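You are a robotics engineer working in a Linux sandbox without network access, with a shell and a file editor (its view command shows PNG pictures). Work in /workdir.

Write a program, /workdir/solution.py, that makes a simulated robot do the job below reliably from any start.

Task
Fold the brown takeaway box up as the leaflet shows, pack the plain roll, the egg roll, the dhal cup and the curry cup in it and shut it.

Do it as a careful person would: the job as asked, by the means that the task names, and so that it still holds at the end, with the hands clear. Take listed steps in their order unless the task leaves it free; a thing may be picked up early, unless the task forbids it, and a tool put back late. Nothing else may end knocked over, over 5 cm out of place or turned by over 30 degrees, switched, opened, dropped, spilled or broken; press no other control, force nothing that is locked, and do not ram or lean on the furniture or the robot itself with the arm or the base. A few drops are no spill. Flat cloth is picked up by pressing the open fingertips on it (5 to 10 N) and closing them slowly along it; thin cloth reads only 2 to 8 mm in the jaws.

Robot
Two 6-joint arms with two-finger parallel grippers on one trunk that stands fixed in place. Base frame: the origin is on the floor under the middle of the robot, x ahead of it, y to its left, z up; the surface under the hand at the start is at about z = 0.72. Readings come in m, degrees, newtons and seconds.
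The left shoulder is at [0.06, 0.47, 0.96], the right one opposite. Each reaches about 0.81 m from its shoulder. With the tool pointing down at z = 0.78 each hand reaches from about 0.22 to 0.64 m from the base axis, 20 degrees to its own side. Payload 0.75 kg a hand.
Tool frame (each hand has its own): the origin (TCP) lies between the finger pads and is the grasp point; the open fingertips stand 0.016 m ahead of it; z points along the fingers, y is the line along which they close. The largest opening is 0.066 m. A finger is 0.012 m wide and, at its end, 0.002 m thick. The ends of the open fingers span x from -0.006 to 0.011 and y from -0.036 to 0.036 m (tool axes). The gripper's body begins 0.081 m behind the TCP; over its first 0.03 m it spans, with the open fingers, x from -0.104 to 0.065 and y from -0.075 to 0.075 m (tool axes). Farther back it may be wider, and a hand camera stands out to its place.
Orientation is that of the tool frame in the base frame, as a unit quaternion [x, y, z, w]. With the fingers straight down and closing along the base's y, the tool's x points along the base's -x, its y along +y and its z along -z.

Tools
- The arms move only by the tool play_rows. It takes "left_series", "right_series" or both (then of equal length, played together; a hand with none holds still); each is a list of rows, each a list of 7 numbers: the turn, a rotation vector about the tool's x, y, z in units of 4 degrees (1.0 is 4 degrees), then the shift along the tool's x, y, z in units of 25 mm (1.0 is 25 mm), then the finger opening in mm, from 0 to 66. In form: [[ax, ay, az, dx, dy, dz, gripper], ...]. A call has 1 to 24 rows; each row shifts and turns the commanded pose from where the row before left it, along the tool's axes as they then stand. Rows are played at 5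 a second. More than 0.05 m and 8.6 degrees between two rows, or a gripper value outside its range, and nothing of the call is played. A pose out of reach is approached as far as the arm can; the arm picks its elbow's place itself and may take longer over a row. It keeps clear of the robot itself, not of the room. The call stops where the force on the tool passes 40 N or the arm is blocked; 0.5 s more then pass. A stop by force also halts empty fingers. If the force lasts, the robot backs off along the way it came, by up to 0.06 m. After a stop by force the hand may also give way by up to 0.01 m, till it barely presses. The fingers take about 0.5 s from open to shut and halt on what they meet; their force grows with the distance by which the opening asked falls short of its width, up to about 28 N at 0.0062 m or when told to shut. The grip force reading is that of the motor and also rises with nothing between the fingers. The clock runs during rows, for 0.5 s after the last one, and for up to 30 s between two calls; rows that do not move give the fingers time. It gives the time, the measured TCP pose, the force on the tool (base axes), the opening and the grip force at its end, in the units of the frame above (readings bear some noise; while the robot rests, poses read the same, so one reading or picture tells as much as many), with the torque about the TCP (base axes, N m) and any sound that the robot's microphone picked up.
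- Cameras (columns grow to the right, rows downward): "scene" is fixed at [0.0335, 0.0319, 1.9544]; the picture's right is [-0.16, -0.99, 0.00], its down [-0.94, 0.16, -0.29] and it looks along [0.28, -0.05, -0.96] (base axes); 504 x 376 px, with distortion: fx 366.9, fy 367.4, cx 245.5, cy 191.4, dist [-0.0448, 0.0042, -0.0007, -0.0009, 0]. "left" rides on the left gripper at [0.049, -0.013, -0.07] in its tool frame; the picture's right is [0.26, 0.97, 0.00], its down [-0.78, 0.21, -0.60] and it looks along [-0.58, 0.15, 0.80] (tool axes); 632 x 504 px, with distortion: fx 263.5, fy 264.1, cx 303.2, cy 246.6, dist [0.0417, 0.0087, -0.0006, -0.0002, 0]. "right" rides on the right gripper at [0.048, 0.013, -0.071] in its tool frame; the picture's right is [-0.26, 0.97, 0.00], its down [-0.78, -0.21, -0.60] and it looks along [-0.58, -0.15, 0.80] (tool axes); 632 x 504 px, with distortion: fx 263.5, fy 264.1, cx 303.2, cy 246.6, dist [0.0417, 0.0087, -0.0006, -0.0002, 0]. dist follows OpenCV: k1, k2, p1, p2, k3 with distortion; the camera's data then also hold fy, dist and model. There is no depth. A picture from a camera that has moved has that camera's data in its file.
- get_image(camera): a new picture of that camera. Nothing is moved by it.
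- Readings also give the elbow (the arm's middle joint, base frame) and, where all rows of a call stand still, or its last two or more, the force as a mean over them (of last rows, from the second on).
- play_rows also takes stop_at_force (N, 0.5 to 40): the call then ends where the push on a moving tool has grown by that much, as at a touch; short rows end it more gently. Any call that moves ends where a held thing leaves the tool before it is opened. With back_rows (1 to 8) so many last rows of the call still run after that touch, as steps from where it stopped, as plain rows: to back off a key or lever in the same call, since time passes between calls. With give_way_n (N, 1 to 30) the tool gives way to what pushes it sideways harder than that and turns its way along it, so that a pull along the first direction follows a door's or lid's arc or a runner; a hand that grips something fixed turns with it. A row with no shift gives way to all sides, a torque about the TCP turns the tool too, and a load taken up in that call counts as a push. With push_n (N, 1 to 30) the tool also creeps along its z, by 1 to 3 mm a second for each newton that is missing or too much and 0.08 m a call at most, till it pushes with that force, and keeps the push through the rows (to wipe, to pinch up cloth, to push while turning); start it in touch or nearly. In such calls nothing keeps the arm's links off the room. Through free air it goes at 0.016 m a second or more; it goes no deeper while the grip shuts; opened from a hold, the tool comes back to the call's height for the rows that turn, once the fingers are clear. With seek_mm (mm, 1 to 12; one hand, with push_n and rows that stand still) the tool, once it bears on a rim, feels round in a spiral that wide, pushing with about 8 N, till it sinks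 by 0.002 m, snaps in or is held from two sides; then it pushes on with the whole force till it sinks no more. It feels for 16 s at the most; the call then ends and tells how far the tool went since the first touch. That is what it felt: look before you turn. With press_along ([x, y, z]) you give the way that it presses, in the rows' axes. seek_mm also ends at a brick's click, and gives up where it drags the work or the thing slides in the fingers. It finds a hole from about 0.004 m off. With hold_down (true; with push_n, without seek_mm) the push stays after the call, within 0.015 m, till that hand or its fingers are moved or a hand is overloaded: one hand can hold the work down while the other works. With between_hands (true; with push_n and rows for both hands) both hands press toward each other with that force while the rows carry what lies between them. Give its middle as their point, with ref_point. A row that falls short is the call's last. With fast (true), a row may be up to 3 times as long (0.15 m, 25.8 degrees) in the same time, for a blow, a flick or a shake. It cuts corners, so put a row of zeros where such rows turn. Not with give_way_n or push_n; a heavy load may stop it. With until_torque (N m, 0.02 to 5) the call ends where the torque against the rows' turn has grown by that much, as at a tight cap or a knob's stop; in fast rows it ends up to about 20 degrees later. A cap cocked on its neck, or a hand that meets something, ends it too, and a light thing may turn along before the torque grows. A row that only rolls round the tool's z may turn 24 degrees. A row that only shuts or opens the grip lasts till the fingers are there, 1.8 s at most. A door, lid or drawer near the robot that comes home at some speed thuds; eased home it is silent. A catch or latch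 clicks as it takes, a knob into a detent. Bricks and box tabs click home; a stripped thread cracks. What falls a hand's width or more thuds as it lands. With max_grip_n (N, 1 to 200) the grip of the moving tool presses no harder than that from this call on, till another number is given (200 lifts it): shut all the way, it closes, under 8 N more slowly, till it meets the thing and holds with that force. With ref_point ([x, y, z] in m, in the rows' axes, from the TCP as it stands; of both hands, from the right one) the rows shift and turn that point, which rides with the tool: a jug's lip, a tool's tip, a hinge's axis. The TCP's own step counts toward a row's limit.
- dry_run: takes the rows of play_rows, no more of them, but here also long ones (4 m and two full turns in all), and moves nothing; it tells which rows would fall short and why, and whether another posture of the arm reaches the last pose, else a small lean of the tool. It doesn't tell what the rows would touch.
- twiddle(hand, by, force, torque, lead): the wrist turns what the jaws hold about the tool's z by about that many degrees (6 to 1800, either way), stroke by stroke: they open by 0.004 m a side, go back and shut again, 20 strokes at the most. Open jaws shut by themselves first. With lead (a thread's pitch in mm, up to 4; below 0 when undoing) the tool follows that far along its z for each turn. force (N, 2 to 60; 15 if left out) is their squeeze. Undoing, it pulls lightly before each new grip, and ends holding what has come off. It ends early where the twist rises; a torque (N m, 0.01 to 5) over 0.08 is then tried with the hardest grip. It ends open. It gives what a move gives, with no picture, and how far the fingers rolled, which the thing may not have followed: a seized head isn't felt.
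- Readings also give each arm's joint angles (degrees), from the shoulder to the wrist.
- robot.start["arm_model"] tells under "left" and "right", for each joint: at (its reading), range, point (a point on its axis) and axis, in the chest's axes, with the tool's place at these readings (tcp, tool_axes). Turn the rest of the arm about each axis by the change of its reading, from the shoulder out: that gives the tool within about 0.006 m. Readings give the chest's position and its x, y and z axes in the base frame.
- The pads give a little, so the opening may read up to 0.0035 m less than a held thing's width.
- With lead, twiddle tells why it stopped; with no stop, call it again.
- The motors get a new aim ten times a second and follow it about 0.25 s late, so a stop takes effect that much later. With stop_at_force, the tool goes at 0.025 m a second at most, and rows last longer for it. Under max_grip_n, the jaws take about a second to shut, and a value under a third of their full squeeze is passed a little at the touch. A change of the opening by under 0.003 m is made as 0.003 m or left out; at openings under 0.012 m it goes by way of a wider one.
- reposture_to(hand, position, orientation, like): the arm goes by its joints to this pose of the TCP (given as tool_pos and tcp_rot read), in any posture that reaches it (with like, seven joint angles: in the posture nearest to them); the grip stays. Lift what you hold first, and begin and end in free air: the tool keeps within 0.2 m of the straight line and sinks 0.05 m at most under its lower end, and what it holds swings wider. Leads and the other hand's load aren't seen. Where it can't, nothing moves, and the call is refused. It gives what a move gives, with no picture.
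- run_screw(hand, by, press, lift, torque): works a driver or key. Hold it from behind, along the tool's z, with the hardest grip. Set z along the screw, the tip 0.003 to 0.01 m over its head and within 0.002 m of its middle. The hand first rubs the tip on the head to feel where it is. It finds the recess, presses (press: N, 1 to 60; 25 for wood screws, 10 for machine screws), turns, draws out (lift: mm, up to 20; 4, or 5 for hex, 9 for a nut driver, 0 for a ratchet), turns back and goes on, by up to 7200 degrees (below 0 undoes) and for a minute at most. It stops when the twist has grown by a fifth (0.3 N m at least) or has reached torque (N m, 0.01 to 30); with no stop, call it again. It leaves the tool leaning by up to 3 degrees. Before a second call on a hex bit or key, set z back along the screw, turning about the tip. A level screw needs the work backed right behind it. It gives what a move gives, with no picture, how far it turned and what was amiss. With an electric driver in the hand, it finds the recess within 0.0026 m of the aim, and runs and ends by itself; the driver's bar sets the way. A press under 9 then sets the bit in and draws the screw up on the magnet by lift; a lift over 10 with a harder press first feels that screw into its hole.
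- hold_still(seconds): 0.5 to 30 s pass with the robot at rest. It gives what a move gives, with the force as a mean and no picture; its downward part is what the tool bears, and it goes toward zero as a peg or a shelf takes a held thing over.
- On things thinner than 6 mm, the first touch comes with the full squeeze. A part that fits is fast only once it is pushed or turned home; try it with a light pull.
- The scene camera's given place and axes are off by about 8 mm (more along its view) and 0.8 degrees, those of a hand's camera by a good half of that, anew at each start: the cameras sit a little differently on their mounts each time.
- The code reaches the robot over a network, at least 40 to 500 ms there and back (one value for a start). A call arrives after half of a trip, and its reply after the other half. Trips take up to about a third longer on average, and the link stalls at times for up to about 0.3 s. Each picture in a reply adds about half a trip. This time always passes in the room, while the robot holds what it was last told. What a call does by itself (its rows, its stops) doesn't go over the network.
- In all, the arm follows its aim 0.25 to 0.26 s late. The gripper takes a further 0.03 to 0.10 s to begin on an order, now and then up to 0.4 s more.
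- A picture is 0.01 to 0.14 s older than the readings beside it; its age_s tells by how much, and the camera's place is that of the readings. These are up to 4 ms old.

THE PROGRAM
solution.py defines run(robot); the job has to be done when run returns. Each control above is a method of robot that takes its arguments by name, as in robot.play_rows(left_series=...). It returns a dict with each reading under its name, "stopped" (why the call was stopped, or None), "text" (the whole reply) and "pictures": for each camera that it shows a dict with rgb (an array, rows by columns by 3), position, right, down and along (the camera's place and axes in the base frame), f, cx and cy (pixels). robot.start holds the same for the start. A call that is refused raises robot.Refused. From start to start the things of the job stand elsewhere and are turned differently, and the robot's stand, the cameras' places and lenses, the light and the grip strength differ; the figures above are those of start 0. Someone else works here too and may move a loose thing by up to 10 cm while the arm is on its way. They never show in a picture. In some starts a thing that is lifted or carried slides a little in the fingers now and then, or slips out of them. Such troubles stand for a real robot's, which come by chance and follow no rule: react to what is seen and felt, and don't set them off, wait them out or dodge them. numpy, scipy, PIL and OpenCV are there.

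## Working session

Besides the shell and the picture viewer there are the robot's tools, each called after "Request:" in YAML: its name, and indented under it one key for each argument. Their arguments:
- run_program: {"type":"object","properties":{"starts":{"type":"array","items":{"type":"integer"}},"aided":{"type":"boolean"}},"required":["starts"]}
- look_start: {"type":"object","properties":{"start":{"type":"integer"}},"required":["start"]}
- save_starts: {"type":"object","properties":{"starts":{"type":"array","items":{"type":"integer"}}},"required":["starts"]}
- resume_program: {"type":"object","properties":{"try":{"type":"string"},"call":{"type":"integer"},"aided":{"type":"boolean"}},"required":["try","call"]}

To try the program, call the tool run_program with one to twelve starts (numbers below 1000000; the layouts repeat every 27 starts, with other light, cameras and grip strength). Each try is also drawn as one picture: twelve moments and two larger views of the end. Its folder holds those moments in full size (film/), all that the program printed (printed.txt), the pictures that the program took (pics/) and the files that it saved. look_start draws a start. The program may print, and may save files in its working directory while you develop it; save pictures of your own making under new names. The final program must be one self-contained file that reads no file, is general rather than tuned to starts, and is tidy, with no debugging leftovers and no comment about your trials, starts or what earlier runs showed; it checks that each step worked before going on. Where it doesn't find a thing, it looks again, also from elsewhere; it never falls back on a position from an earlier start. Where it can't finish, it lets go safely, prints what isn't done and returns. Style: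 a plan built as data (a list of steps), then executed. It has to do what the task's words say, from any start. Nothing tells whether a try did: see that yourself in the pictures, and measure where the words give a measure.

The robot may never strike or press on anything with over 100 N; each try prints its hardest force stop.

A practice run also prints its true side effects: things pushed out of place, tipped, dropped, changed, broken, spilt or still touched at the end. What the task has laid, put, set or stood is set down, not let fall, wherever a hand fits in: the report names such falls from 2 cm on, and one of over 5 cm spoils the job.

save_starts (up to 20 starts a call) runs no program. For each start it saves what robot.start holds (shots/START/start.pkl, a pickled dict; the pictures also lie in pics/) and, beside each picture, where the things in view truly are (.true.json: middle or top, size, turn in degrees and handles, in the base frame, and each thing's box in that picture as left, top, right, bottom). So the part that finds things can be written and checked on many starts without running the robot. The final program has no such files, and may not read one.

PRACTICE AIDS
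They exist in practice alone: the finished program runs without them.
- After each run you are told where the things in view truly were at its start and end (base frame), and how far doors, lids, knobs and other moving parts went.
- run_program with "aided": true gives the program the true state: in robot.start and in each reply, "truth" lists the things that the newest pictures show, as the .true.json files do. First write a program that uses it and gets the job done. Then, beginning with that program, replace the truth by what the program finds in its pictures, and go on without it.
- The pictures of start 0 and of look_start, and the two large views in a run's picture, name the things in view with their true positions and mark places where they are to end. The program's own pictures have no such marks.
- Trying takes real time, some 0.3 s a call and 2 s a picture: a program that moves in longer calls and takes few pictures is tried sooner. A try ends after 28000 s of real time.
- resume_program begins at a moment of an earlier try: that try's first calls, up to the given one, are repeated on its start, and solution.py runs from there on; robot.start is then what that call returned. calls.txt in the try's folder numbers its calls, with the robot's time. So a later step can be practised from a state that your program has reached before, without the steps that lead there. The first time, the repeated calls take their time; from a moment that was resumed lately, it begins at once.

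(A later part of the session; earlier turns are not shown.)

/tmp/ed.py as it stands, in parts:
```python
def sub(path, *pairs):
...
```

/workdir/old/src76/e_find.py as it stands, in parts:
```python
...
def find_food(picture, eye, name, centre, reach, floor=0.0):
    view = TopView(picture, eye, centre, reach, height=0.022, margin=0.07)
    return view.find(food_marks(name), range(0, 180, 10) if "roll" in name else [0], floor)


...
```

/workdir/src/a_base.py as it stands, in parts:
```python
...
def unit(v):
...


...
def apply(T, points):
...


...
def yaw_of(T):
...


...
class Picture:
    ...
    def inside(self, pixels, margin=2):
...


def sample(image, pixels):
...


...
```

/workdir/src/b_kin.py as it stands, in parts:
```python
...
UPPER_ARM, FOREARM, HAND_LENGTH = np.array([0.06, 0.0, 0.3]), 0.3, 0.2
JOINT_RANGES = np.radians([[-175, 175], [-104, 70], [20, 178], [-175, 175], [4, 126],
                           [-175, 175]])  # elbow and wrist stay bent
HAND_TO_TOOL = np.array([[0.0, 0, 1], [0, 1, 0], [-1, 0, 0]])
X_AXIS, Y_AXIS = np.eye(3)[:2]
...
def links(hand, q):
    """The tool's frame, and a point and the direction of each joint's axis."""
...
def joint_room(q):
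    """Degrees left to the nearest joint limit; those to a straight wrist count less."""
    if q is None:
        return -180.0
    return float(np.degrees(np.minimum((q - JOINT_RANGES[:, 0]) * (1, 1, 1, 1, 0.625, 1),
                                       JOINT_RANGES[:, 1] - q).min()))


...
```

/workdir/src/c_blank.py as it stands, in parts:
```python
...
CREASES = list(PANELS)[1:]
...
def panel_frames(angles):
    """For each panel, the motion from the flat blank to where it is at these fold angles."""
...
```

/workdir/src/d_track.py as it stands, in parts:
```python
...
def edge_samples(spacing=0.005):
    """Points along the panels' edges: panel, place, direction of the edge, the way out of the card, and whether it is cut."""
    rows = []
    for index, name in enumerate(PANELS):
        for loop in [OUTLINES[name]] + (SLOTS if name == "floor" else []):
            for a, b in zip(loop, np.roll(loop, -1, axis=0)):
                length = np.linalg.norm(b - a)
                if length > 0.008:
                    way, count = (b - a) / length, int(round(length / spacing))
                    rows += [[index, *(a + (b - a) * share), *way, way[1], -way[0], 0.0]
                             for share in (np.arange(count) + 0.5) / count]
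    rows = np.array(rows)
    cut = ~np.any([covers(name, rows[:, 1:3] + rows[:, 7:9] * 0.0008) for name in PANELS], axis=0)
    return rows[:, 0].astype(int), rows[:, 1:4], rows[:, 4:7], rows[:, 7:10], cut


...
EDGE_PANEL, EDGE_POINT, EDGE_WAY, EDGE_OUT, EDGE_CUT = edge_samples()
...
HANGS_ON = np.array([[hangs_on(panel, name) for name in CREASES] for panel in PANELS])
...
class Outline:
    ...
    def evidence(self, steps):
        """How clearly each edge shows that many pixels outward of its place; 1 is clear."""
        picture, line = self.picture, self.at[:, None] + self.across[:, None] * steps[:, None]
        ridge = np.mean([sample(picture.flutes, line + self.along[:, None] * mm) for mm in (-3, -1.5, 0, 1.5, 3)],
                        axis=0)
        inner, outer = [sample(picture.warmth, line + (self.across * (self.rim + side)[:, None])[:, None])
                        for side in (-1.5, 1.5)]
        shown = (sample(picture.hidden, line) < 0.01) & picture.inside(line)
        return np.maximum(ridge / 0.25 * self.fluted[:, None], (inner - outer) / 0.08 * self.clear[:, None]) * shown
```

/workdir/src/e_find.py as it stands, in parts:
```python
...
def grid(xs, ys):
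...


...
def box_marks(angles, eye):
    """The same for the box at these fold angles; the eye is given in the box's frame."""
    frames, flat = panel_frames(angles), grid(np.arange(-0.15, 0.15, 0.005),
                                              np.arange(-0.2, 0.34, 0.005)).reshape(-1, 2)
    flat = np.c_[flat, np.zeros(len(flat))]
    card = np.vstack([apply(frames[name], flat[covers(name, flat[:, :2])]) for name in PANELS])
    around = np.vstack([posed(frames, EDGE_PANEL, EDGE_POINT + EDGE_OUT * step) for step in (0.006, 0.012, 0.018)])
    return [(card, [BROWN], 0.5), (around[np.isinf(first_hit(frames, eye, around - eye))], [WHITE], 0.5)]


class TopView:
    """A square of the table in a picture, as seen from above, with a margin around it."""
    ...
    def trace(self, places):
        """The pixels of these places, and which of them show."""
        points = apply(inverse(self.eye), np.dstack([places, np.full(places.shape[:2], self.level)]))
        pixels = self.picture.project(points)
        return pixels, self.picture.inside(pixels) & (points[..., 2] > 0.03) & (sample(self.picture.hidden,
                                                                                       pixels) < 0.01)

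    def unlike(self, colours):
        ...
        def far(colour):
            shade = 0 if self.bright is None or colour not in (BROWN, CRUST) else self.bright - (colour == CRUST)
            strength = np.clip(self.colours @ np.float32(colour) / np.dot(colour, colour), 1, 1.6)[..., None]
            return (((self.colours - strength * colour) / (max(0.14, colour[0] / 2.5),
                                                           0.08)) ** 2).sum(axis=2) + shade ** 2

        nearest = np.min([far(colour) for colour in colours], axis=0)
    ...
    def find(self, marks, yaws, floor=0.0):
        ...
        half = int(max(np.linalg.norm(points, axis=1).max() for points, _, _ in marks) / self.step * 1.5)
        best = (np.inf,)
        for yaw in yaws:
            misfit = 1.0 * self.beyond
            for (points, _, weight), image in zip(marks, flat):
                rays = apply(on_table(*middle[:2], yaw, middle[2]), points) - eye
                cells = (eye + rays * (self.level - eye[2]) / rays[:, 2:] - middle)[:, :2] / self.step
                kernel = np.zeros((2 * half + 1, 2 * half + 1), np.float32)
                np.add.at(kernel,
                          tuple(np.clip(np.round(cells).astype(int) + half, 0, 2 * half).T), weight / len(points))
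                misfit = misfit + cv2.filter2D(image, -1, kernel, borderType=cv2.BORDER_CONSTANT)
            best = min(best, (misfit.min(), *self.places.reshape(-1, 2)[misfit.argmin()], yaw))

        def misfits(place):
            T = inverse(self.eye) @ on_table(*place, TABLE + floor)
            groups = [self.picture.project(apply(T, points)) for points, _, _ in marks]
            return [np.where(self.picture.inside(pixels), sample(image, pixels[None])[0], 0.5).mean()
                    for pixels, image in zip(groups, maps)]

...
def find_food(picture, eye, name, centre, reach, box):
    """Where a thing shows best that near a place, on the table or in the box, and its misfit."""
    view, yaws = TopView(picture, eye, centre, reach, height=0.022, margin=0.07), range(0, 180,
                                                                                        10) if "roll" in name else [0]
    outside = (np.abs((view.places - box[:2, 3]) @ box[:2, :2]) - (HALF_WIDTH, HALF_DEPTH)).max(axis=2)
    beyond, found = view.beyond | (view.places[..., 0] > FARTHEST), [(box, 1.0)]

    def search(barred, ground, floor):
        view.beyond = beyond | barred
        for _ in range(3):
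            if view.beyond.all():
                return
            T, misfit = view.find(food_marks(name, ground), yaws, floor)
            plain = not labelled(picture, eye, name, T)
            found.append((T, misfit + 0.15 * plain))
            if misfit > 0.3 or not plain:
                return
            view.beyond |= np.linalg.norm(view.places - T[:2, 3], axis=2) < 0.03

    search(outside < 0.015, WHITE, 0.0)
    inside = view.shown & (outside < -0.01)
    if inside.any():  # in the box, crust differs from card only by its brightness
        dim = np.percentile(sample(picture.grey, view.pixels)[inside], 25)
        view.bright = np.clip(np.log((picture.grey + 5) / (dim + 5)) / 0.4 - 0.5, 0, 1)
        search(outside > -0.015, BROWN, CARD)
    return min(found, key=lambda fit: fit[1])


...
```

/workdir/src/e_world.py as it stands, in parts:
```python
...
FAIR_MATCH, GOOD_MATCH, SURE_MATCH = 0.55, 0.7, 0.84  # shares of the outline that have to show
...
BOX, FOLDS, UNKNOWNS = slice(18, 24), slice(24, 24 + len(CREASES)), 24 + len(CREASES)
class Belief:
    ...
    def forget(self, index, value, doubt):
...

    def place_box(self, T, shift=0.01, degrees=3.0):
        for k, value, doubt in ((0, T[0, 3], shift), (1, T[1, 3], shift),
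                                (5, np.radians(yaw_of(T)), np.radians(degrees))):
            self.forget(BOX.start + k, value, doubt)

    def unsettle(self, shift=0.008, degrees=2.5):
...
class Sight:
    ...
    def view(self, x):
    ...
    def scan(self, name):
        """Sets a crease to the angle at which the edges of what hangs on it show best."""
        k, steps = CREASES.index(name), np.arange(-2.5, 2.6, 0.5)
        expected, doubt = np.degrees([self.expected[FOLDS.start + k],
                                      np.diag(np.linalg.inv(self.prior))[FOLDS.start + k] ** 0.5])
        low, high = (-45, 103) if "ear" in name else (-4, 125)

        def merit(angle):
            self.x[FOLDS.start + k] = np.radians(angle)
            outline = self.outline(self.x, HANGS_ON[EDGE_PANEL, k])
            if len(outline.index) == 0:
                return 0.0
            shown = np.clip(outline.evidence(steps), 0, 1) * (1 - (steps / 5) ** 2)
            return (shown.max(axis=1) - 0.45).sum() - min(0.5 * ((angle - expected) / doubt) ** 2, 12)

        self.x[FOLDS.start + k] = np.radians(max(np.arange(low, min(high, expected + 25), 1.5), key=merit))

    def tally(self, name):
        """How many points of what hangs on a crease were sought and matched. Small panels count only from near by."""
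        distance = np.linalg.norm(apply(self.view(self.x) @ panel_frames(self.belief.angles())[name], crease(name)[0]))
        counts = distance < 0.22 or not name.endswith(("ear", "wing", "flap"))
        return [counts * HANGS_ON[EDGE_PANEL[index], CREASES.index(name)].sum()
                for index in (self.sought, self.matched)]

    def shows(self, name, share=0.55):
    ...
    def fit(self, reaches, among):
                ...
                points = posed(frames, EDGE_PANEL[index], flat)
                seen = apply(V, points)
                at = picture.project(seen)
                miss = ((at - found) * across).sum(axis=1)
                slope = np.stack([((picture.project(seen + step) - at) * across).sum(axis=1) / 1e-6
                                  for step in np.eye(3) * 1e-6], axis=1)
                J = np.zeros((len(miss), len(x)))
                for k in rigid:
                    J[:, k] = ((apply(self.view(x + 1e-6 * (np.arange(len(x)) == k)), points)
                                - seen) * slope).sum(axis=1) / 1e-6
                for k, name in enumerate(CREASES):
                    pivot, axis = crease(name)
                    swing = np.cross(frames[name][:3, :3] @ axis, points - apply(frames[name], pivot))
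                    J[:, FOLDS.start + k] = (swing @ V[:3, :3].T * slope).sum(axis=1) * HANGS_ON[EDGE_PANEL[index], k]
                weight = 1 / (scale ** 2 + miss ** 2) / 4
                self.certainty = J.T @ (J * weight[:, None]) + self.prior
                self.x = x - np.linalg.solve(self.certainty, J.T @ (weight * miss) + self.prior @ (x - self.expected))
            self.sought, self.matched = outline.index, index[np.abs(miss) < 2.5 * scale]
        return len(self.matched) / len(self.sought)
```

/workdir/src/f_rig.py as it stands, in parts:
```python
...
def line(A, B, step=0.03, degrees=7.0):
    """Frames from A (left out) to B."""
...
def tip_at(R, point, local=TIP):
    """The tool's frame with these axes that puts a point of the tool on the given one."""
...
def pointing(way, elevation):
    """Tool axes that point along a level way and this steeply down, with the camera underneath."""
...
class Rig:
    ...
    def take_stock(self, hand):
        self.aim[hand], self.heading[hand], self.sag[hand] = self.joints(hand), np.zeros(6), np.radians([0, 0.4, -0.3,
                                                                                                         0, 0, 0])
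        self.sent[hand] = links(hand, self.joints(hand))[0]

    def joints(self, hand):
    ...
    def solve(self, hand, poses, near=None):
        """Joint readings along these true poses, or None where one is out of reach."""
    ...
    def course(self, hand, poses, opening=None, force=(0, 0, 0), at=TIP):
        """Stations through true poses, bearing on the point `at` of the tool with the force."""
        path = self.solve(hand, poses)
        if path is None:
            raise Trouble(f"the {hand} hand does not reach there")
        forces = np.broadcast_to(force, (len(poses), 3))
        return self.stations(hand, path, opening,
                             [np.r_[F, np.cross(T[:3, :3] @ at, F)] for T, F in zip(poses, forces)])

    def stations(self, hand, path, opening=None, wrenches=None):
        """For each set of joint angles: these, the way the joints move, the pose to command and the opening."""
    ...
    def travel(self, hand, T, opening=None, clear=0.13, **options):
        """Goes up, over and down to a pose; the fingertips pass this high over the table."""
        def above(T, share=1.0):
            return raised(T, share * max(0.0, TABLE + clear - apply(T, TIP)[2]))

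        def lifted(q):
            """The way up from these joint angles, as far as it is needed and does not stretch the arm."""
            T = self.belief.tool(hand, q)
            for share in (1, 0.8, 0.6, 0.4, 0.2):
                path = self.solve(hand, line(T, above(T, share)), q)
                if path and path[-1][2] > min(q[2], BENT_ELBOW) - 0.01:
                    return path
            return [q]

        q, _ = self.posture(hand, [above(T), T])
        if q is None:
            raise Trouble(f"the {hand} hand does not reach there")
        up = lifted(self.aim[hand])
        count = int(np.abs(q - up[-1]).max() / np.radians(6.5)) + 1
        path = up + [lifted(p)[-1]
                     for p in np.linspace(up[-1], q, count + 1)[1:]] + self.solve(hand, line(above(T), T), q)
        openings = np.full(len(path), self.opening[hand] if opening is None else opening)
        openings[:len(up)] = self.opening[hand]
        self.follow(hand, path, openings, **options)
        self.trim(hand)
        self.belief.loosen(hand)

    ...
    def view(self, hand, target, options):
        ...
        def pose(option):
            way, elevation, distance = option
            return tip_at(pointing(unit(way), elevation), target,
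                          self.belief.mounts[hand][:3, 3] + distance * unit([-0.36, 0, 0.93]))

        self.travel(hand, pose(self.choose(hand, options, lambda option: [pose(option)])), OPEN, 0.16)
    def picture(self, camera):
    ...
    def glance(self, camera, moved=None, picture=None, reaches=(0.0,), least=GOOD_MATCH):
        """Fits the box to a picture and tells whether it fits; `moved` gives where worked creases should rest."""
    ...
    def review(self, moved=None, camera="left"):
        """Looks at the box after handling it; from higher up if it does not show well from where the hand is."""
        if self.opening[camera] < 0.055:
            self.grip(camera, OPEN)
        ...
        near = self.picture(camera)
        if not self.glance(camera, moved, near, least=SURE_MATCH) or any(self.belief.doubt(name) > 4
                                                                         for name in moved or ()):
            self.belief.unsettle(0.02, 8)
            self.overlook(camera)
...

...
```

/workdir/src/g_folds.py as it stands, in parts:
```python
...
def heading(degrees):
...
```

```bash
cd /workdir && cat > a_.py <<'EOF'
from ed import sub
sub('src/b_kin.py',
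'''JOINT_RANGES = np.radians([[-175, 175], [-104, 70], [20, 178], [-175, 175], [4, 126],
                           [-175, 175]])  # elbow and wrist stay bent
''','''# The ranges keep the elbow and the wrist bent.
JOINT_RANGES = np.radians([[-175, 175], [-104, 70], [20, 178], [-175, 175], [4, 126], [-175, 175]])
''',
'''    return float(np.degrees(np.minimum((q - JOINT_RANGES[:, 0]) * (1, 1, 1, 1, 0.625, 1),
                                       JOINT_RANGES[:, 1] - q).min()))
''','''    low, high = JOINT_RANGES.T
    return float(np.degrees(np.minimum((q - low) * (1, 1, 1, 1, 0.625, 1), high - q).min()))
''')
sub('src/d_track.py',
'"""Points along the panels\' edges: panel, place, direction of the edge, the way out of the card, and whether it is cut."""',
'"""Points along the panels\' edges: panel, place, way along, way out of the card, and whether the edge is cut."""',
'''        ridge = np.mean([sample(picture.flutes, line + self.along[:, None] * mm) for mm in (-3, -1.5, 0, 1.5, 3)],
                        axis=0)
''','''        strip = [line + self.along[:, None] * mm for mm in (-3, -1.5, 0, 1.5, 3)]
        ridge = np.mean([sample(picture.flutes, pixels) for pixels in strip], axis=0)
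''')
sub('src/e_find.py',
'''    frames, flat = panel_frames(angles), grid(np.arange(-0.15, 0.15, 0.005),
                                              np.arange(-0.2, 0.34, 0.005)).reshape(-1, 2)
    flat = np.c_[flat, np.zeros(len(flat))]
''','''    flat = grid(np.arange(-0.15, 0.15, 0.005), np.arange(-0.2, 0.34, 0.005)).reshape(-1, 2)
    frames, flat = panel_frames(angles), np.c_[flat, np.zeros(len(flat))]
''',
'''        return pixels, self.picture.inside(pixels) & (points[..., 2] > 0.03) & (sample(self.picture.hidden,
                                                                                       pixels) < 0.01)
''','''        unhidden = sample(self.picture.hidden, pixels) < 0.01
        return pixels, self.picture.inside(pixels) & (points[..., 2] > 0.03) & unhidden
''',
'''            return (((self.colours - strength * colour) / (max(0.14, colour[0] / 2.5),
                                                           0.08)) ** 2).sum(axis=2) + shade ** 2
''','''            spread = max(0.14, colour[0] / 2.5), 0.08
            return (((self.colours - strength * colour) / spread) ** 2).sum(axis=2) + shade ** 2
''',
'''                np.add.at(kernel,
                          tuple(np.clip(np.round(cells).astype(int) + half, 0, 2 * half).T), weight / len(points))
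''','''                index = np.clip(np.round(cells).astype(int) + half, 0, 2 * half)
                np.add.at(kernel, tuple(index.T), weight / len(points))
''',
'''    view, yaws = TopView(picture, eye, centre, reach, height=0.022, margin=0.07), range(0, 180,
                                                                                        10) if "roll" in name else [0]
''','''    view = TopView(picture, eye, centre, reach, height=0.022, margin=0.07)
    yaws = range(0, 180, 10) if "roll" in name else [0]
''')
sub('src/e_world.py',
'''        for k, value, doubt in ((0, T[0, 3], shift), (1, T[1, 3], shift),
                                (5, np.radians(yaw_of(T)), np.radians(degrees))):
            self.forget(BOX.start + k, value, doubt)
''','''        self.forget(BOX.start, T[0, 3], shift)
        self.forget(BOX.start + 1, T[1, 3], shift)
        self.forget(BOX.start + 5, np.radians(yaw_of(T)), np.radians(degrees))
''',
'''        expected, doubt = np.degrees([self.expected[FOLDS.start + k],
                                      np.diag(np.linalg.inv(self.prior))[FOLDS.start + k] ** 0.5])
''','''        expected = np.degrees(self.expected[FOLDS.start + k])
        doubt = np.degrees(np.diag(np.linalg.inv(self.prior))[FOLDS.start + k] ** 0.5)
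''',
'''        return [counts * HANGS_ON[EDGE_PANEL[index], CREASES.index(name)].sum()
                for index in (self.sought, self.matched)]
''','''        hanging = HANGS_ON[EDGE_PANEL, CREASES.index(name)]
        return counts * hanging[self.sought].sum(), counts * hanging[self.matched].sum()
''',
'''                    J[:, k] = ((apply(self.view(x + 1e-6 * (np.arange(len(x)) == k)), points)
                                - seen) * slope).sum(axis=1) / 1e-6
''','''                    shifted = apply(self.view(x + 1e-6 * (np.arange(len(x)) == k)), points)
                    J[:, k] = ((shifted - seen) * slope).sum(axis=1) / 1e-6
''')
sub('src/f_rig.py',
'''        self.aim[hand], self.heading[hand], self.sag[hand] = self.joints(hand), np.zeros(6), np.radians([0, 0.4, -0.3,
                                                                                                         0, 0, 0])
        self.sent[hand] = links(hand, self.joints(hand))[0]
''','''        """Goes on from where an arm stands, after the start or a stop."""
        self.aim[hand], self.sent[hand] = self.joints(hand), links(hand, self.joints(hand))[0]
        self.heading[hand], self.sag[hand] = np.zeros(6), np.radians([0, 0.4, -0.3, 0, 0, 0])
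''',
'''        return self.stations(hand, path, opening,
                             [np.r_[F, np.cross(T[:3, :3] @ at, F)] for T, F in zip(poses, forces)])
''','''        wrenches = [np.r_[F, np.cross(T[:3, :3] @ at, F)] for T, F in zip(poses, forces)]
        return self.stations(hand, path, opening, wrenches)
''',
'''        path = up + [lifted(p)[-1]
                     for p in np.linspace(up[-1], q, count + 1)[1:]] + self.solve(hand, line(above(T), T), q)
''','''        over = [lifted(p)[-1] for p in np.linspace(up[-1], q, count + 1)[1:]]
        path = up + over + self.solve(hand, line(above(T), T), q)
''',
'''            return tip_at(pointing(unit(way), elevation), target,
                          self.belief.mounts[hand][:3, 3] + distance * unit([-0.36, 0, 0.93]))
''','''            sighted = self.belief.mounts[hand][:3, 3] + distance * unit([-0.36, 0, 0.93])
            return tip_at(pointing(unit(way), elevation), target, sighted)
''',
'''        if not self.glance(camera, moved, near, least=SURE_MATCH) or any(self.belief.doubt(name) > 4
                                                                         for name in moved or ()):
''','''        fits = self.glance(camera, moved, near, least=SURE_MATCH)
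        if not fits or any(self.belief.doubt(name) > 4 for name in moved or ()):
''')
EOF
python3 a_.py && cat src/g_folds.py | head -300
```

```text
# ---------------------------------------------------------------- folding with one hand

# One finger holds the blank down beside a crease while the other draws the flap toward it.
HAND = "left"
SPLAY = 0.087  # the fingers' inner faces part by this much for each length toward the palm
KEPT, LOST = 0.62, 9.0  # a crease that was held at an angle comes to rest at KEPT * (angle - LOST)
PRESS = 26.0
WALL_TOP = 0.0067
LOCKED = {"front wall": 90, "wall top": 80, "inner wall": 100, "right side": 89, "left side": 89,
          "right front ear": 92, "left front ear": 92}
FLAPS = {"right side": (WALL, 0.0), "left side": (WALL, 0.0), "right lid wing": (0.045, 0.015),
         "left lid wing": (0.045, -0.015), "lid flap": (0.0444, 0.0)}  # width, and where along the crease to work


def hinge(rig, name):
    """A crease's frame: x out over the flat flap, y along the crease, z up from the panel that bears it."""
    point, axis = crease(name)
    bearer = panel_frames(rig.belief.angles())[PANELS[name][0]]
    return rig.belief.box() @ bearer @ frame(np.c_[np.cross(UP, axis), -axis, UP], point)


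def finger(side, opening):
    """A fingertip in the tool's frame."""
    return TIP + Y_AXIS * side * opening / 2


def touch_down(rig, pose, opening, point):
    """Sets a point of the left tool down on the card; `pose` gives the tool's frame for a height.

    Returns by how many newtons it presses harder than it is asked to."""
    down = [pose(height) for height in (0.018, 0.012, 0.009, 0.005, 0.002, 0.0005, 0, 0, 0)]
    rig.play(HAND, line(rig.aimed(HAND), down[0], 0.014) + down[1:3], opening)
    rig.trim(HAND)
    rig.play(HAND, down[3:], opening, np.outer([0, 0, 0, 6, 15, 15], -UP), point)
    lever = np.linalg.norm((rig.tool(HAND)[:3, 3] - SHOULDERS[HAND])[:2])
    return rig.force(HAND)[2] - 17 + np.interp(lever, [0.26, 0.38], [4, 0])  # friction reads more near the shoulder


class Straddle:
    """The hand astride a flap's crease. Places are those of the inner fingertip, leans are inward."""

    def __init__(self, rig, name, shift=0.0, pitches=(0, 10, -10, 20, -20), steepest=60, stops=0):
        self.rig, self.name, self.shift, self.stops = rig, name, FLAPS[name][1] + shift, stops
        self.locate()

        def poses(option):
            self.pitch, self.side = option
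            return [self.pose(0, 0, 0.08, OPEN)] + [self.pose(lean, 0, 0, OPEN) for lean in range(0, steepest + 1, 5)]

        self.pitch, self.side = rig.choose(HAND, product(pitches, (1, -1)), poses)

    def locate(self):
        self.G = hinge(self.rig, self.name) @ frame(p=Y_AXIS * self.shift)

    def tip(self, opening):
        """The lowest point of the inner fingertip."""
        return finger(-self.side, opening) - X_AXIS * 0.005 * np.sign(self.pitch) * self.side

    def pose(self, lean, x, height, opening):
        axes = turn(-Y_AXIS, lean) @ turn(X_AXIS, self.pitch) @ tool_axes(-UP, self.side * X_AXIS)
        return self.G @ tip_at(axes, (x, 0, CARD / 2 + height), self.tip(opening))

    def hovers(self):
        """Whether the hand is still above the crease, and the flap's angle known."""
        self.locate()
        off = gap(self.pose(0, -0.008, 0.075, OPEN), self.rig.aimed(HAND))
        return np.abs(off / (0.025, 0.04, 0.03, 0.2, 0.2, 0.2)).max() < 1 and self.rig.belief.doubt(self.name) < 4

    def land(self, lean, x, opening):
        rig = self.rig
        surplus = touch_down(rig, lambda height: self.pose(lean, x, height, opening), opening, self.tip(0.052))
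        self.surplus = surplus + 3 * self.stops
        self.touch = rig.joints(HAND), self.tip(rig.width(HAND))

    def work(self, stations, asked=None, press=PRESS, pull=0.0, **options):
        """Goes through (lean, place, opening) with the inner fingertip pressed down and pulled inward."""
        poses = [self.pose(lean, x, 0, opening) for lean, x, opening in stations]
        openings = [opening for _, _, opening in stations]
        force = np.multiply.outer(np.subtract(press, self.surplus), -UP) - pull * self.G[:3, 0]
        at = self.tip(min(openings[-1], 0.052))
        self.rig.play(HAND, poses, openings if asked is None else asked, force, at, **options)

    def leave(self, lean, x, opening, height=0.06):
        T = self.pose(lean, x, 0.002, opening)
        self.rig.play(HAND, [T] + line(T, self.pose(0, x, height, opening), 0.014), opening)
        self.rig.belief.feel(HAND, *self.touch, TABLE + CARD)

    def escape(self):
        """After a stop: rights the hand where it stands, opens it and lifts it off."""
        rig, self.stops = self.rig, self.stops + 1
        opening = rig.width(HAND)
        x, _, height = apply(inverse(self.G) @ rig.tool(HAND), self.tip(opening))
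        rig.go(HAND, self.pose(10, x, height, opening), min(opening + 0.006, OPEN))
        rig.play(HAND, [self.pose(10, x, height, g) for g in np.linspace(opening, OPEN, 4)],
                 np.linspace(opening, OPEN, 4))
        rig.go(HAND, self.pose(0, x, 0.07, OPEN), step=0.014)


def stroke(hand, lean):
    """Lifts a flat flap by its edge, held between the crease and the outer finger. Returns where it should rest."""
    rig, name = hand.rig, hand.name
    span = underside(name, flap_angle(rig, name))[-1, 0]
    opening = min(OPEN, span + 0.014)
    inside = (opening - span) / 2
    hand.land(-2, -inside, opening)
    hand.work([(-2.5, -inside, span + inside)] * 7, [opening] + [span - 0.01] * 6, pull=3, max_grip_n=9)
    held = rig.width(HAND)
    x = min(span - held, -0.004)
    fresh = flap_angle(rig, name) < 13  # a fresh crease is stiffest
    extra = np.clip(24 - 3 * hand.stops - rig.force(HAND)[2], 0, 10) * fresh
    hand.work([(-2, x, held)] * 2, span - 0.013, 28 + extra, pull=5)
    leans = np.linspace(0, lean, int(lean / 4.5) + 2)
    leans = np.r_[leans, [lean] * 4]
    hand.work([(t, x, held) for t in leans], span - 0.013, np.interp(leans, [18, 40], [28 + extra, 22]), 7 + extra / 4,
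              max_grip_n=13 + extra / 4)
    back = max(0.0, 0.6 * lean - 10)
    leans = np.linspace(lean, back, int((lean - back) / 7) + 2)[1:]
    hand.work([(t, x, held) for t in leans] + [(back, x, OPEN)] * 2,
              [span - 0.013] * len(leans) + [OPEN] * 2, 22, max_grip_n=8)
    hand.leave(back, x - 0.002, OPEN)
    return max(flap_angle(rig, name) + lean / 4, lean / 2)


def flap_angle(rig, name):
    return rig.belief.angles()[name]


def locked(rig):
    return rig.belief.held.any()


def heading(degrees):
    return np.array([np.cos(np.radians(degrees)), np.sin(np.radians(degrees))])


def underside(name, angle):
    """Points (out, up) along a flap's underside; up counts from the blank's top."""
    return np.outer(np.linspace(0, FLAPS[name][0], 30), heading(angle)) + CARD / 2 * (heading(angle - 90) - (0, 1))


def jaw_opening(points, lean, inside):
    """The opening at which the outer finger meets these points, the inner one standing that far inside the crease."""
    t, points = np.radians(lean), points + (inside, 0)
    across, up = points @ (np.cos(t), np.sin(t)), points @ (-np.sin(t), np.cos(t))
    return float(np.max((across - SPLAY * up)[up >= min(0, up.max())]))


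def draw(hand, angle, dwell):
    """Draws a raised flap over toward the inner finger and holds it there a while. Returns where it should rest."""
    rig, name = hand.rig, hand.name
    width = FLAPS[name][0]
    start = flap_angle(rig, name)
    free = OPEN - 0.004 - underside(name, start)[-1, 0]
    inside, lean = (min(free, 0.85 * width), 42) if angle > 130 else (0.005, angle - 88)
    opening = min(OPEN, jaw_opening(underside(name, start), 0, inside) + 0.009)
    hand.land(0, -inside, opening)
    angles = np.linspace(start, angle, 14)
    leans = np.interp(angles, [max(start, 60), 125 if angle > 130 else angle], [0, lean])
    stations = [(t, -inside, max(jaw_opening(underside(name, a), t, inside), CARD)) for a, t in zip(angles, leans)]
    stations += stations[-1:] * 2
    press = 23 if angle > 130 else np.interp(np.r_[angles, angle, angle], [50, 100], [23, 14])
    hand.work(stations, [max(g - 0.002, 0) for _, _, g in stations], press, max_grip_n=22)
    rig.wait(dwell)
    back = [(t, -inside, jaw_opening(underside(name, a), t, inside) + 0.004)
            for a, t in zip(np.linspace(angle, KEPT * (angle - LOST) - 8, 8), np.linspace(lean, 0, 8))]
    back = [(t, x, min(max(g, 0.008), OPEN)) for t, x, g in back]
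    hand.work(back, press=np.linspace(18, 8, 8))
    hand.leave(*back[-1], 0.095)
    return KEPT * (angle - LOST)


def inspect_flap(hand):
    """Looks at a flap from either side of its crease till its angle is plain."""
    rig, name = hand.rig, hand.name
    for x in (0.015, -0.03, -0.008):
        if rig.belief.doubt(name) > 4:
            rig.go(HAND, hand.pose(0, x, 0.085, OPEN))
            rig.belief.unsettle(0.002, 0.5)
            rig.look(HAND)


def fold_flap(rig, name, goal):
    """Works a side, a lid wing or the lid flap until it rests at the goal's angle."""
    hand, primed, held = None, False, 0.0
    for _ in range(12):
        if flap_angle(rig, name) > goal - 4 and rig.belief.doubt(name) < 4:
            return
        place = hinge(rig, name)[:3, 3]
        overhangs, cramped = place[0] < rig.edge + 0.012, np.linalg.norm((place - SHOULDERS[HAND])[:2]) < 0.255
        if overhangs or cramped:
            bring_box(rig, 0.44, 0.22, slack=0)
            hand = None
        if hand is None or not hand.hovers():
            hand = Straddle(rig, name, stops=hand.stops if hand else 0)
            rig.travel(HAND, hand.pose(0, -0.008, 0.075, OPEN), OPEN, 0.11)
            rig.look(HAND)
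            inspect_flap(hand)
        angle = flap_angle(rig, name)
        if angle > goal - 4:
            return
        hand.locate()
        try:
            if angle < 13 and not primed:
                rest, primed = stroke(hand, 17), True
            elif angle < 36:
                rest, primed = stroke(hand, 55 if angle < 15 else 45), False
            elif angle < 55:
                rest = draw(hand, min(118, goal / KEPT + LOST + 2), 4)
            else:
                held = min(held + (goal - 2 - angle) / KEPT, 165) if held else goal / KEPT + LOST - 3
                rest = draw(hand, held, 6)
        except Stopped:
            hand.escape()
            rest = angle + 20
        ears = [ear for ear in CREASES if PANELS[ear][0] == name and held > 141]  # these bend back on the blank
        rig.review({name: rest, **{ear: flap_angle(rig, ear) for ear in ears}})
    raise Trouble(f"the {name} does not stay up")


def corner(rig, name):
    """The box's frame and, in it, the foot of an ear's crease, the way the unfolded ear points and the way inward."""
    x = HALF_WIDTH * (1 if name.startswith("right") else -1)
    y = 0.0782 * (1 if "back" in name else -1)
    return rig.belief.box(), np.array([x, y, CARD / 2]), np.sign(y) * Y_AXIS, -np.sign(x) * X_AXIS


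def ear_stations(rig, name, angle, side, lean):
    """Poses and openings that draw an ear round to the angle."""
    box, origin, along, inward = corner(rig, name)
    start = rig.belief.angles()[name]

    def ear(a):
        a = np.radians(a)
        return along * np.cos(a) + inward * np.sin(a), along * np.sin(a) - inward * np.cos(a)

    way, outer = ear(angle)
    far = np.interp(angle, [90, 130, 150],
                    [np.interp(flap_angle(rig, PANELS[name][0]), [70, 80], [0.03, 0.04]), 0.042, 0.049])
    pin = origin + far * way - 0.002 * outer
    poses, openings = [], []
    for share in np.r_[-1, np.linspace(0, 1, 12)]:  # the first one is for coming down, well clear of the ear
        way, outer = ear(start + max(share, 0) * (angle - start))
        out = np.interp(share, [-1, 0, 1], [0.012 if start < 25 else 0.022, min(0.028, 0.7 * far), far])
        reach = origin + out * way + 0.002 * outer - pin
        across = unit(reach)
        slant = np.arccos(np.clip(across @ outer, -1, 1))
        openings.append(np.linalg.norm(reach) + max(0.005 * np.tan(slant), 0.019 * np.tan(slant) - 0.004) - 0.001)
        axes = turn(np.cross(across, UP),
                    np.interp(share, [0, 0.7], [max(lean, 5), lean])) @ tool_axes(-UP, side * across)
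        poses.append(lambda opening, height=0.0, axes=axes: box
                     @ tip_at(axes, pin + UP * height, finger(-side, opening)))
    return poses, np.minimum(np.r_[OPEN, openings[1:]], OPEN)


def draw_ear(rig, name, angle, dwell):
    def merit(style):
        poses, openings = ear_stations(rig, name, angle, *style)
        q, room = rig.posture(HAND, [poses[0](OPEN, 0.08)] + [pose(g) for pose, g in zip(poses, openings)])
        last, (box, origin, _, _) = poses[-1](0), corner(rig, name)
        slim = last[:3, 0] @ (last[:3, 3] - apply(box, origin)) < 0
        return -100 if q is None else 3 * min(room, 12) + min(room, 25) + 30 * slim - 2 * abs(style[1] - 2.5)

    side, lean = max([(side, lean) for side in (1, -1) for lean in (2.5, 6, 10)], key=merit)
    rig.travel(HAND, ear_stations(rig, name, angle, side, lean)[0][0](OPEN, 0.075), OPEN, 0.085)
    rig.look(HAND)
    poses, openings = ear_stations(rig, name, angle, side, lean)
    rig.go(HAND, poses[0](OPEN, 0.06))
    rig.trim(HAND)
    surplus = touch_down(rig, lambda height: poses[0](OPEN, height), OPEN, finger(-side, 0.052))
    path = [poses[0](max(openings[1], 0.055))] + [pose(g) for pose, g in zip(poses[1:], openings[1:])]
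    rig.play(HAND, path + path[-1:], np.r_[max(openings[1], 0.055), openings[1:-1], 0, 0], (surplus - 19) * UP,
             finger(-side, 0.025), max_grip_n=12)
    rig.wait(dwell)
    back = [(poses[k], min(openings[k] + 0.008, OPEN)) for k in range(11, 5, -1)]
    rig.play(HAND, [pose(g) for pose, g in back], [g for _, g in back], np.outer(np.linspace(14, 4, 6) - surplus, -UP))
    pose, g = back[-1]
    rig.play(HAND, [pose(g, height) for height in (0.003, 0.012, 0.03, 0.055, 0.08)], g)
    wall = PANELS[name][0]
    rig.review({wall: flap_angle(rig, wall), name: KEPT * (angle - LOST) - 8})


def inspect_ear(rig, name):
    """Looks at an ear from close by, from one side after another, till its angle is plain."""
    for bearing in (0, 45, -45):
        if rig.belief.doubt(name) > 4:
            box, origin, _, inward = corner(rig, name)
            target = apply(box, origin + 0.025 * inward + UP * WALL)
            way = turn(UP, bearing) @ ((target - SHOULDERS[HAND]) * (1, 1, 0))
            rig.view(HAND, target, [(way, elevation, 0.15) for elevation in (95, 85, 105, 75)])
            rig.belief.unsettle(0.002, 0.5)
            rig.look(HAND)


def steady_side(rig, name):
    """Sees to it that an ear's side stands well on the table and upright."""
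    side, (box, origin, _, _) = PANELS[name][0], corner(rig, name)
    bring_box(rig, slack=0 if apply(box, origin)[0] < rig.edge - 0.005 else 2.5)
    if flap_angle(rig, side) < 72:
```

```bash
cd /workdir && tail -n +301 src/g_folds.py
```

```text
        if all(flap_angle(rig, ear) < 20 for ear in CREASES if PANELS[ear][0] == side):
            fold_flap(rig, side, 83)
        else:
            set_upright(rig, side)


def fold_ear(rig, name, spare=0):
    """Works an ear until it rests across the floor, or short of that by no more than `spare` degrees."""
    held = 149
    for _ in range(7):
        inspect_ear(rig, name)
        if flap_angle(rig, name) - min(rig.belief.doubt(name), 6) > 80 - spare:
            return
        steady_side(rig, name)
        angle = flap_angle(rig, name)
        if angle < 17 and "front" in name:  # any farther, and the inner finger would stand in a slot of the floor
            draw_ear(rig, name, min(75, angle + 88), 2)
        elif angle < 58:
            draw_ear(rig, name, min(132, angle + 88), 6 if angle > 20 else 2)
        else:
            held = min(held + 4, 160)
            draw_ear(rig, name, held, 8)
    raise Trouble(f"the {name} does not stay in")


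def check_ears(rig, which):
    """Looks whether the front or the back ears have stayed in, and folds them again where not."""
    for name in (f"right {which} ear", f"left {which} ear"):
        rig.belief.expect(name, flap_angle(rig, name), 15)
        fold_ear(rig, name, 5 if which == "front" else 2)


# ---------------------------------------------------------------- the front wall

def tilt_box(rig, degrees=76.0):
    """Takes the box by a back ear and tips it forward, so that the table bends the front wall's crease."""
    name = "left back ear"

    def grasp(height, lean=None):
        ear = rig.belief.box() @ panel_frames(rig.belief.angles())[name]
        along = turn(ear[:3, 2], pitch if lean is None else lean) @ ear[:3, 0]
        axes = tool_axes(along, ear[:3, 2])
        axes = axes if axes[:, 0] @ ear[:3, 1] < 0 else axes @ turn(UP, 180)
        return frame(p=-along * height) @ tip_at(axes, apply(ear, (-0.1015, 0.0782 + 0.044, 0)))

    def tipped(a, lean=None):
        box = rig.belief.box()
        return about(apply(box, (0, -HALF_DEPTH, -CARD / 2)), box[:3, 0], a) @ grasp(0.0, lean)

    set_upright(rig, "left side")
    pitch = rig.choose(HAND, (15, 20, 10, 25, 5, 30, 0),
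                       lambda lean: [grasp(0.075, lean)] + [tipped(a, lean) for a in np.linspace(0, degrees, 8)])
    rig.travel(HAND, grasp(0.075), 0.03, 0.085)
    rig.look(HAND, {name: flap_angle(rig, name)})
    rig.play(HAND, line(rig.aimed(HAND), grasp(0.055), 0.01) + [grasp(height) for height in (0.04, 0.025, 0.015)], 0.03)
    rig.trim(HAND)
    rig.play(HAND, [grasp(0.005)] + [grasp(0.0)] * 5, [0.03] * 2 + [0] * 4, max_grip_n=200)
    rig.play(HAND, [tipped(a) for a in np.arange(0, degrees + 1, 4)], 0)
    rig.wait(10)
    back = np.arange(degrees, -1, -4)
    rig.play(HAND, [tipped(a) for a in back] + [grasp(0.0)] * 3, [0] * len(back) + [0.03] * 3)
    rig.play(HAND, [grasp(height) for height in (0.01, 0.025, 0.045, 0.065, 0.085)], 0.03)
    rig.review({"left side": 84, "front wall": 38})
    if flap_angle(rig, "front wall") < 28:
        raise Trouble("the front wall does not stay up")


FRONT = ("front wall", "wall top", "inner wall")


def front_angles(rig):
    return np.array([flap_angle(rig, name) for name in FRONT])


def on_front(angles, along, outward=CARD / 2):
    """The point (out, up) that far along the inner wall from its crease and that far outward of the card's middle."""
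    turns = np.cumsum(angles)
    return heading(turns) @ (WALL, WALL_TOP, along) + outward * heading(turns[-1] - 90)


def pinch_upright(hand):
    hand.locate()
    hand.land(2, -0.005, 0.04)
    stations = [(5, -0.003, opening) for opening in (0.03, 0.02, 0.012, 0.006, 0.004, 0.004, 0.004, 0.004)]
    hand.work(stations, [0.03, 0.02, 0.012] + [0] * 5, [14, 14, 10, 4, 4, 4, 10, 14], max_grip_n=20)


def release_upright(hand):
    hand.work([(2, -0.003, opening) for opening in (0.01, 0.02, 0.024)], press=[14, 8, 4])
    hand.leave(2, -0.003, 0.024, 0.085)


def set_upright(rig, name):
    """Pinches a side upright: where a side leans out, its ears stand too high for the wall top to pass over."""
    if flap_angle(rig, name) > 80:
        return
    hand = Straddle(rig, name, steepest=10)
    rig.travel(HAND, hand.pose(0, -0.012, 0.075, 0.045), 0.045, 0.11)
    rig.look(HAND)
    pinch_upright(hand)
    release_upright(hand)
    rig.review({name: 84})


def sweep_front(rig):
    """The left hand holds a side upright as a stop; the right sweeps the front panels up and over the ears."""
    def lever(angles):
        """Close to the inner wall's crease, so that it is the wall top's crease that gives."""
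        return np.interp(angles[1], [55, 70], [0.015, 0.02])

    def sweeper(angles, outward=0.005, axes=None, farther=0.0):
        out, up = on_front(angles, lever(angles) + farther, outward)
        return tip_at(chosen if axes is None else axes, apply(hinge(rig, "front wall"), (out, -0.068, up)))

    def stages():
        start = front_angles(rig)
        return start, start * (0, 1, 1) + (90, 4, 3), (90, 76 - max(start[2], 8), max(start[2], 0) + 8)

    def ready(back=0.0, axes=None):
        """Before the front panels, and higher than the food."""
        return sweeper(front_angles(rig), 0.022, axes, 0.02) @ frame(p=-UP * back)

    def sweep(path, moment):
        a = np.radians(np.sum(path, axis=1) - 14)
        force = moment / (lever(path[-1]) + 0.01) * np.c_[-np.sin(a),
                                                          np.cos(a)] @ hinge(rig, "front wall")[:3, [0, 2]].T
        for name, rest in zip(FRONT, np.maximum(start, KEPT * (path[-1] - LOST))):
            rig.belief.expect(name, rest, 20)
        rig.play("right", [sweeper(angles) for angles in path], 0, force)
        if np.linalg.norm(rig.miss("right")) > 0.028:
            raise Trouble("the front wall does not give")

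    ways = [turn(UP, slant) @ rig.belief.box()[:3, 1] for slant in (0, -15, 15, -30, 30)]
    chosen = rig.choose("right", [pointing(way, elevation) for elevation in (45, 50, 40, 55, 35) for way in ways],
                        lambda axes: [ready(0.06, axes)] + [sweeper(angles, 0.005, axes) for angles in stages()])
    stop = Straddle(rig, "left side", -0.015, (20, 26, 14), 10)
    rig.travel(HAND, stop.pose(0, -0.012, 0.075, 0.045), 0.045, 0.13)
    rig.look(HAND)
    above = ready()[:3, 3] + UP * 0.085 - rig.belief.box()[:3, 1] * 0.05
    rig.travel("right", tip_at(pointing(unit(chosen[:, 2] * (1, 1, 0)), 70), above), OPEN, 0.15)
    seen = rig.glance("right", {"front wall": flap_angle(rig, "front wall")})
    rig.go("right", raised(ready(0.05), 0.03), 0)
    rig.trim("right")
    if not (rig.glance("right") or seen):
        raise Trouble("the front wall does not show as it should")
    start, upright, over = stages()
    pinch_upright(stop)
    rig.go("right", ready(0.04))
    rig.go("right", ready(), step=0.012)
    rig.trim("right")
    rig.go("right", sweeper(start, 0.012), step=0.008)
    for part in np.split(np.linspace(start, upright, 12), 2):
        sweep(part, 0.1 if start[1] < 20 else 0.17)
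    for part in np.split(np.linspace(upright, over, 50), 10):
        sweep(part, np.interp(part[-1, 1] - upright[1], [0, 12], [0.17, 0.31]))
    sweep(np.array([over] * 3), 0.26)
    release_upright(stop)
    for name, angle, doubt in zip(FRONT, np.add(over, (0, 4, 4)), (1, 6, 6)):
        rig.belief.expect(name, angle, doubt)


def squeeze_front(rig):
    """The left hand takes the inner wall over from the right, bends it down and squeezes its tabs into their slots."""
    def pose(lean, point, which, opening):
        """The inner (1), the outer (-1) or both (0) fingertips at a point."""
        axes = turn(-Y_AXIS, lean) @ tool_axes(-UP, -X_AXIS)
        return hinge(rig, "front wall") @ tip_at(axes, (point[0], 0.03, point[1]), finger(which, opening))

    def course(stations, asked=None, down=0.0):
        openings = [station[3] for station in stations] if asked is None else asked
        force = np.multiply.outer(np.broadcast_to(down, len(stations)), -UP)
        return rig.course(HAND, [pose(*station) for station in stations], openings, force)

    def work(stations, asked=None, down=0.0, **options):
        rig.drive({HAND: course(stations, asked, down)}, **options)

    def spot(slope, along):
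        return on_front((90, 80 + min(slope, 12), max(slope - 2, 10)), along)

    def astride(*stations):
        """The outer fingertip on the front wall; openings and heights are in mm."""
        return [(lean, (0.001, height / 1000), -1, opening / 1000) for opening, height, lean in stations]

    level, clicks = spot(0, 0.026), rig.clicks
    rig.go(HAND, pose(42, level + (-0.02, 0.04), 1, 0.03), 0.03)
    rig.belief.unsettle(0.006, 1.5)
    rig.glance(HAND)
    work([(42, level + (0, height), 1, 0.03) for height in (0.025, 0.014)])
    rig.trim(HAND)
    work([(42, level + (0, height), 1, 0.03) for height in (0.008, 0.004, 0.001, 0)])
    rising = [raised(rig.aimed("right"), height) for height in (0, 0.001, 0.002, 0.005, 0.012, 0.025)]
    rig.drive({HAND: course([(42, level, 1, 0.03)] * 6, down=[2, 4, 6, 8, 9, 9]),
               "right": rig.course("right", rising, force=np.outer([7, 5, 3, 1, 0, 0], -UP))})
    rig.go("right", raised(rig.aimed("right"), 0.06) @ frame(p=-UP * 0.15))
    work([(lean, level, 1, 0.05) for lean in np.linspace(42, -14, 14)], down=9)
    lower = [(-14, spot(slope, along), 1, 0.048) for slope, along in np.linspace((2, 0.026), (22, 0.036), 14)]
    work(lower, down=9, max_grip_n=200)
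    if not rig.insist(HAND, lambda: work(lower[-1:] * 3, down=9), -UP, 0.004):
        raise Trouble("the inner wall does not go down")
    work(astride(*np.linspace((45, 28, -13), (37.5, 21, -5), 8)), down=7)
    work(astride(*np.linspace((36.5, 20, -3), (31, 16, 6), 8)), down=np.linspace(6, 4, 8))
    work(astride((29, 14, 6), (29, 12, 6), (29, 10, 6)), down=2)
    work(astride((25, 10, 6), (21, 10, 5), (18, 10, 4), (14, 10, 2), (11, 10, 0), (9, 10, -1)),
         [0.024, 0.018, 0.012, 0, 0, 0])
    for _ in range(3):
        work(astride((9, 9, 2), (9, 7, 5), (9, 4, 5), (9, 3, 5)), 0, [4, 12, 20, 20])
        if rig.clicks > clicks:
            break
        work(astride((9, 6, 2), (12, 10, 0), (12, 14, 0), (9, 14, -2)), [0, 0.014, 0.014, 0])
    if rig.clicks > clicks:
        work(astride((9, 6, 2), (9, 8, 0), *[(9, 10, 0)] * 4), [0] * 4 + [0.03] * 2)
        work([(0, (-0.0033, height), 0, 0.04) for height in (0.02, 0.04, 0.06, 0.08, 0.1)])
    else:
        heights, openings = (0.008, 0.008, 0.01, 0.012, 0.02, 0.035, 0.055, 0.08,
                             0.11), [0.02, 0.035, 0.05] + [OPEN] * 6
        work([(0, (-0.004, height), 0, opening) for height, opening in zip(heights, openings)])
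        raise Trouble("the tabs did not click")


def roll_over(rig):
    """Folds the wall top and the inner wall over the front ears."""
    if locked(rig):
        return
    if flap_angle(rig, "wall top") > 10 or rig.belief.doubt("wall top") > UNSURE:
        rig.overlook(HAND)
        rig.review(dict(zip(FRONT, front_angles(rig))))
    set_upright(rig, "right side")
    sweep_front(rig)
    clicks = rig.clicks
    try:
        squeeze_front(rig)
    finally:
        for name, rest in zip(FRONT, (55, 54, 45)):
            rig.belief.expect(name, rest, 20)
        if rig.clicks > clicks:
            rig.belief.lock(LOCKED)
    rig.review()
    rig.park("right")
```

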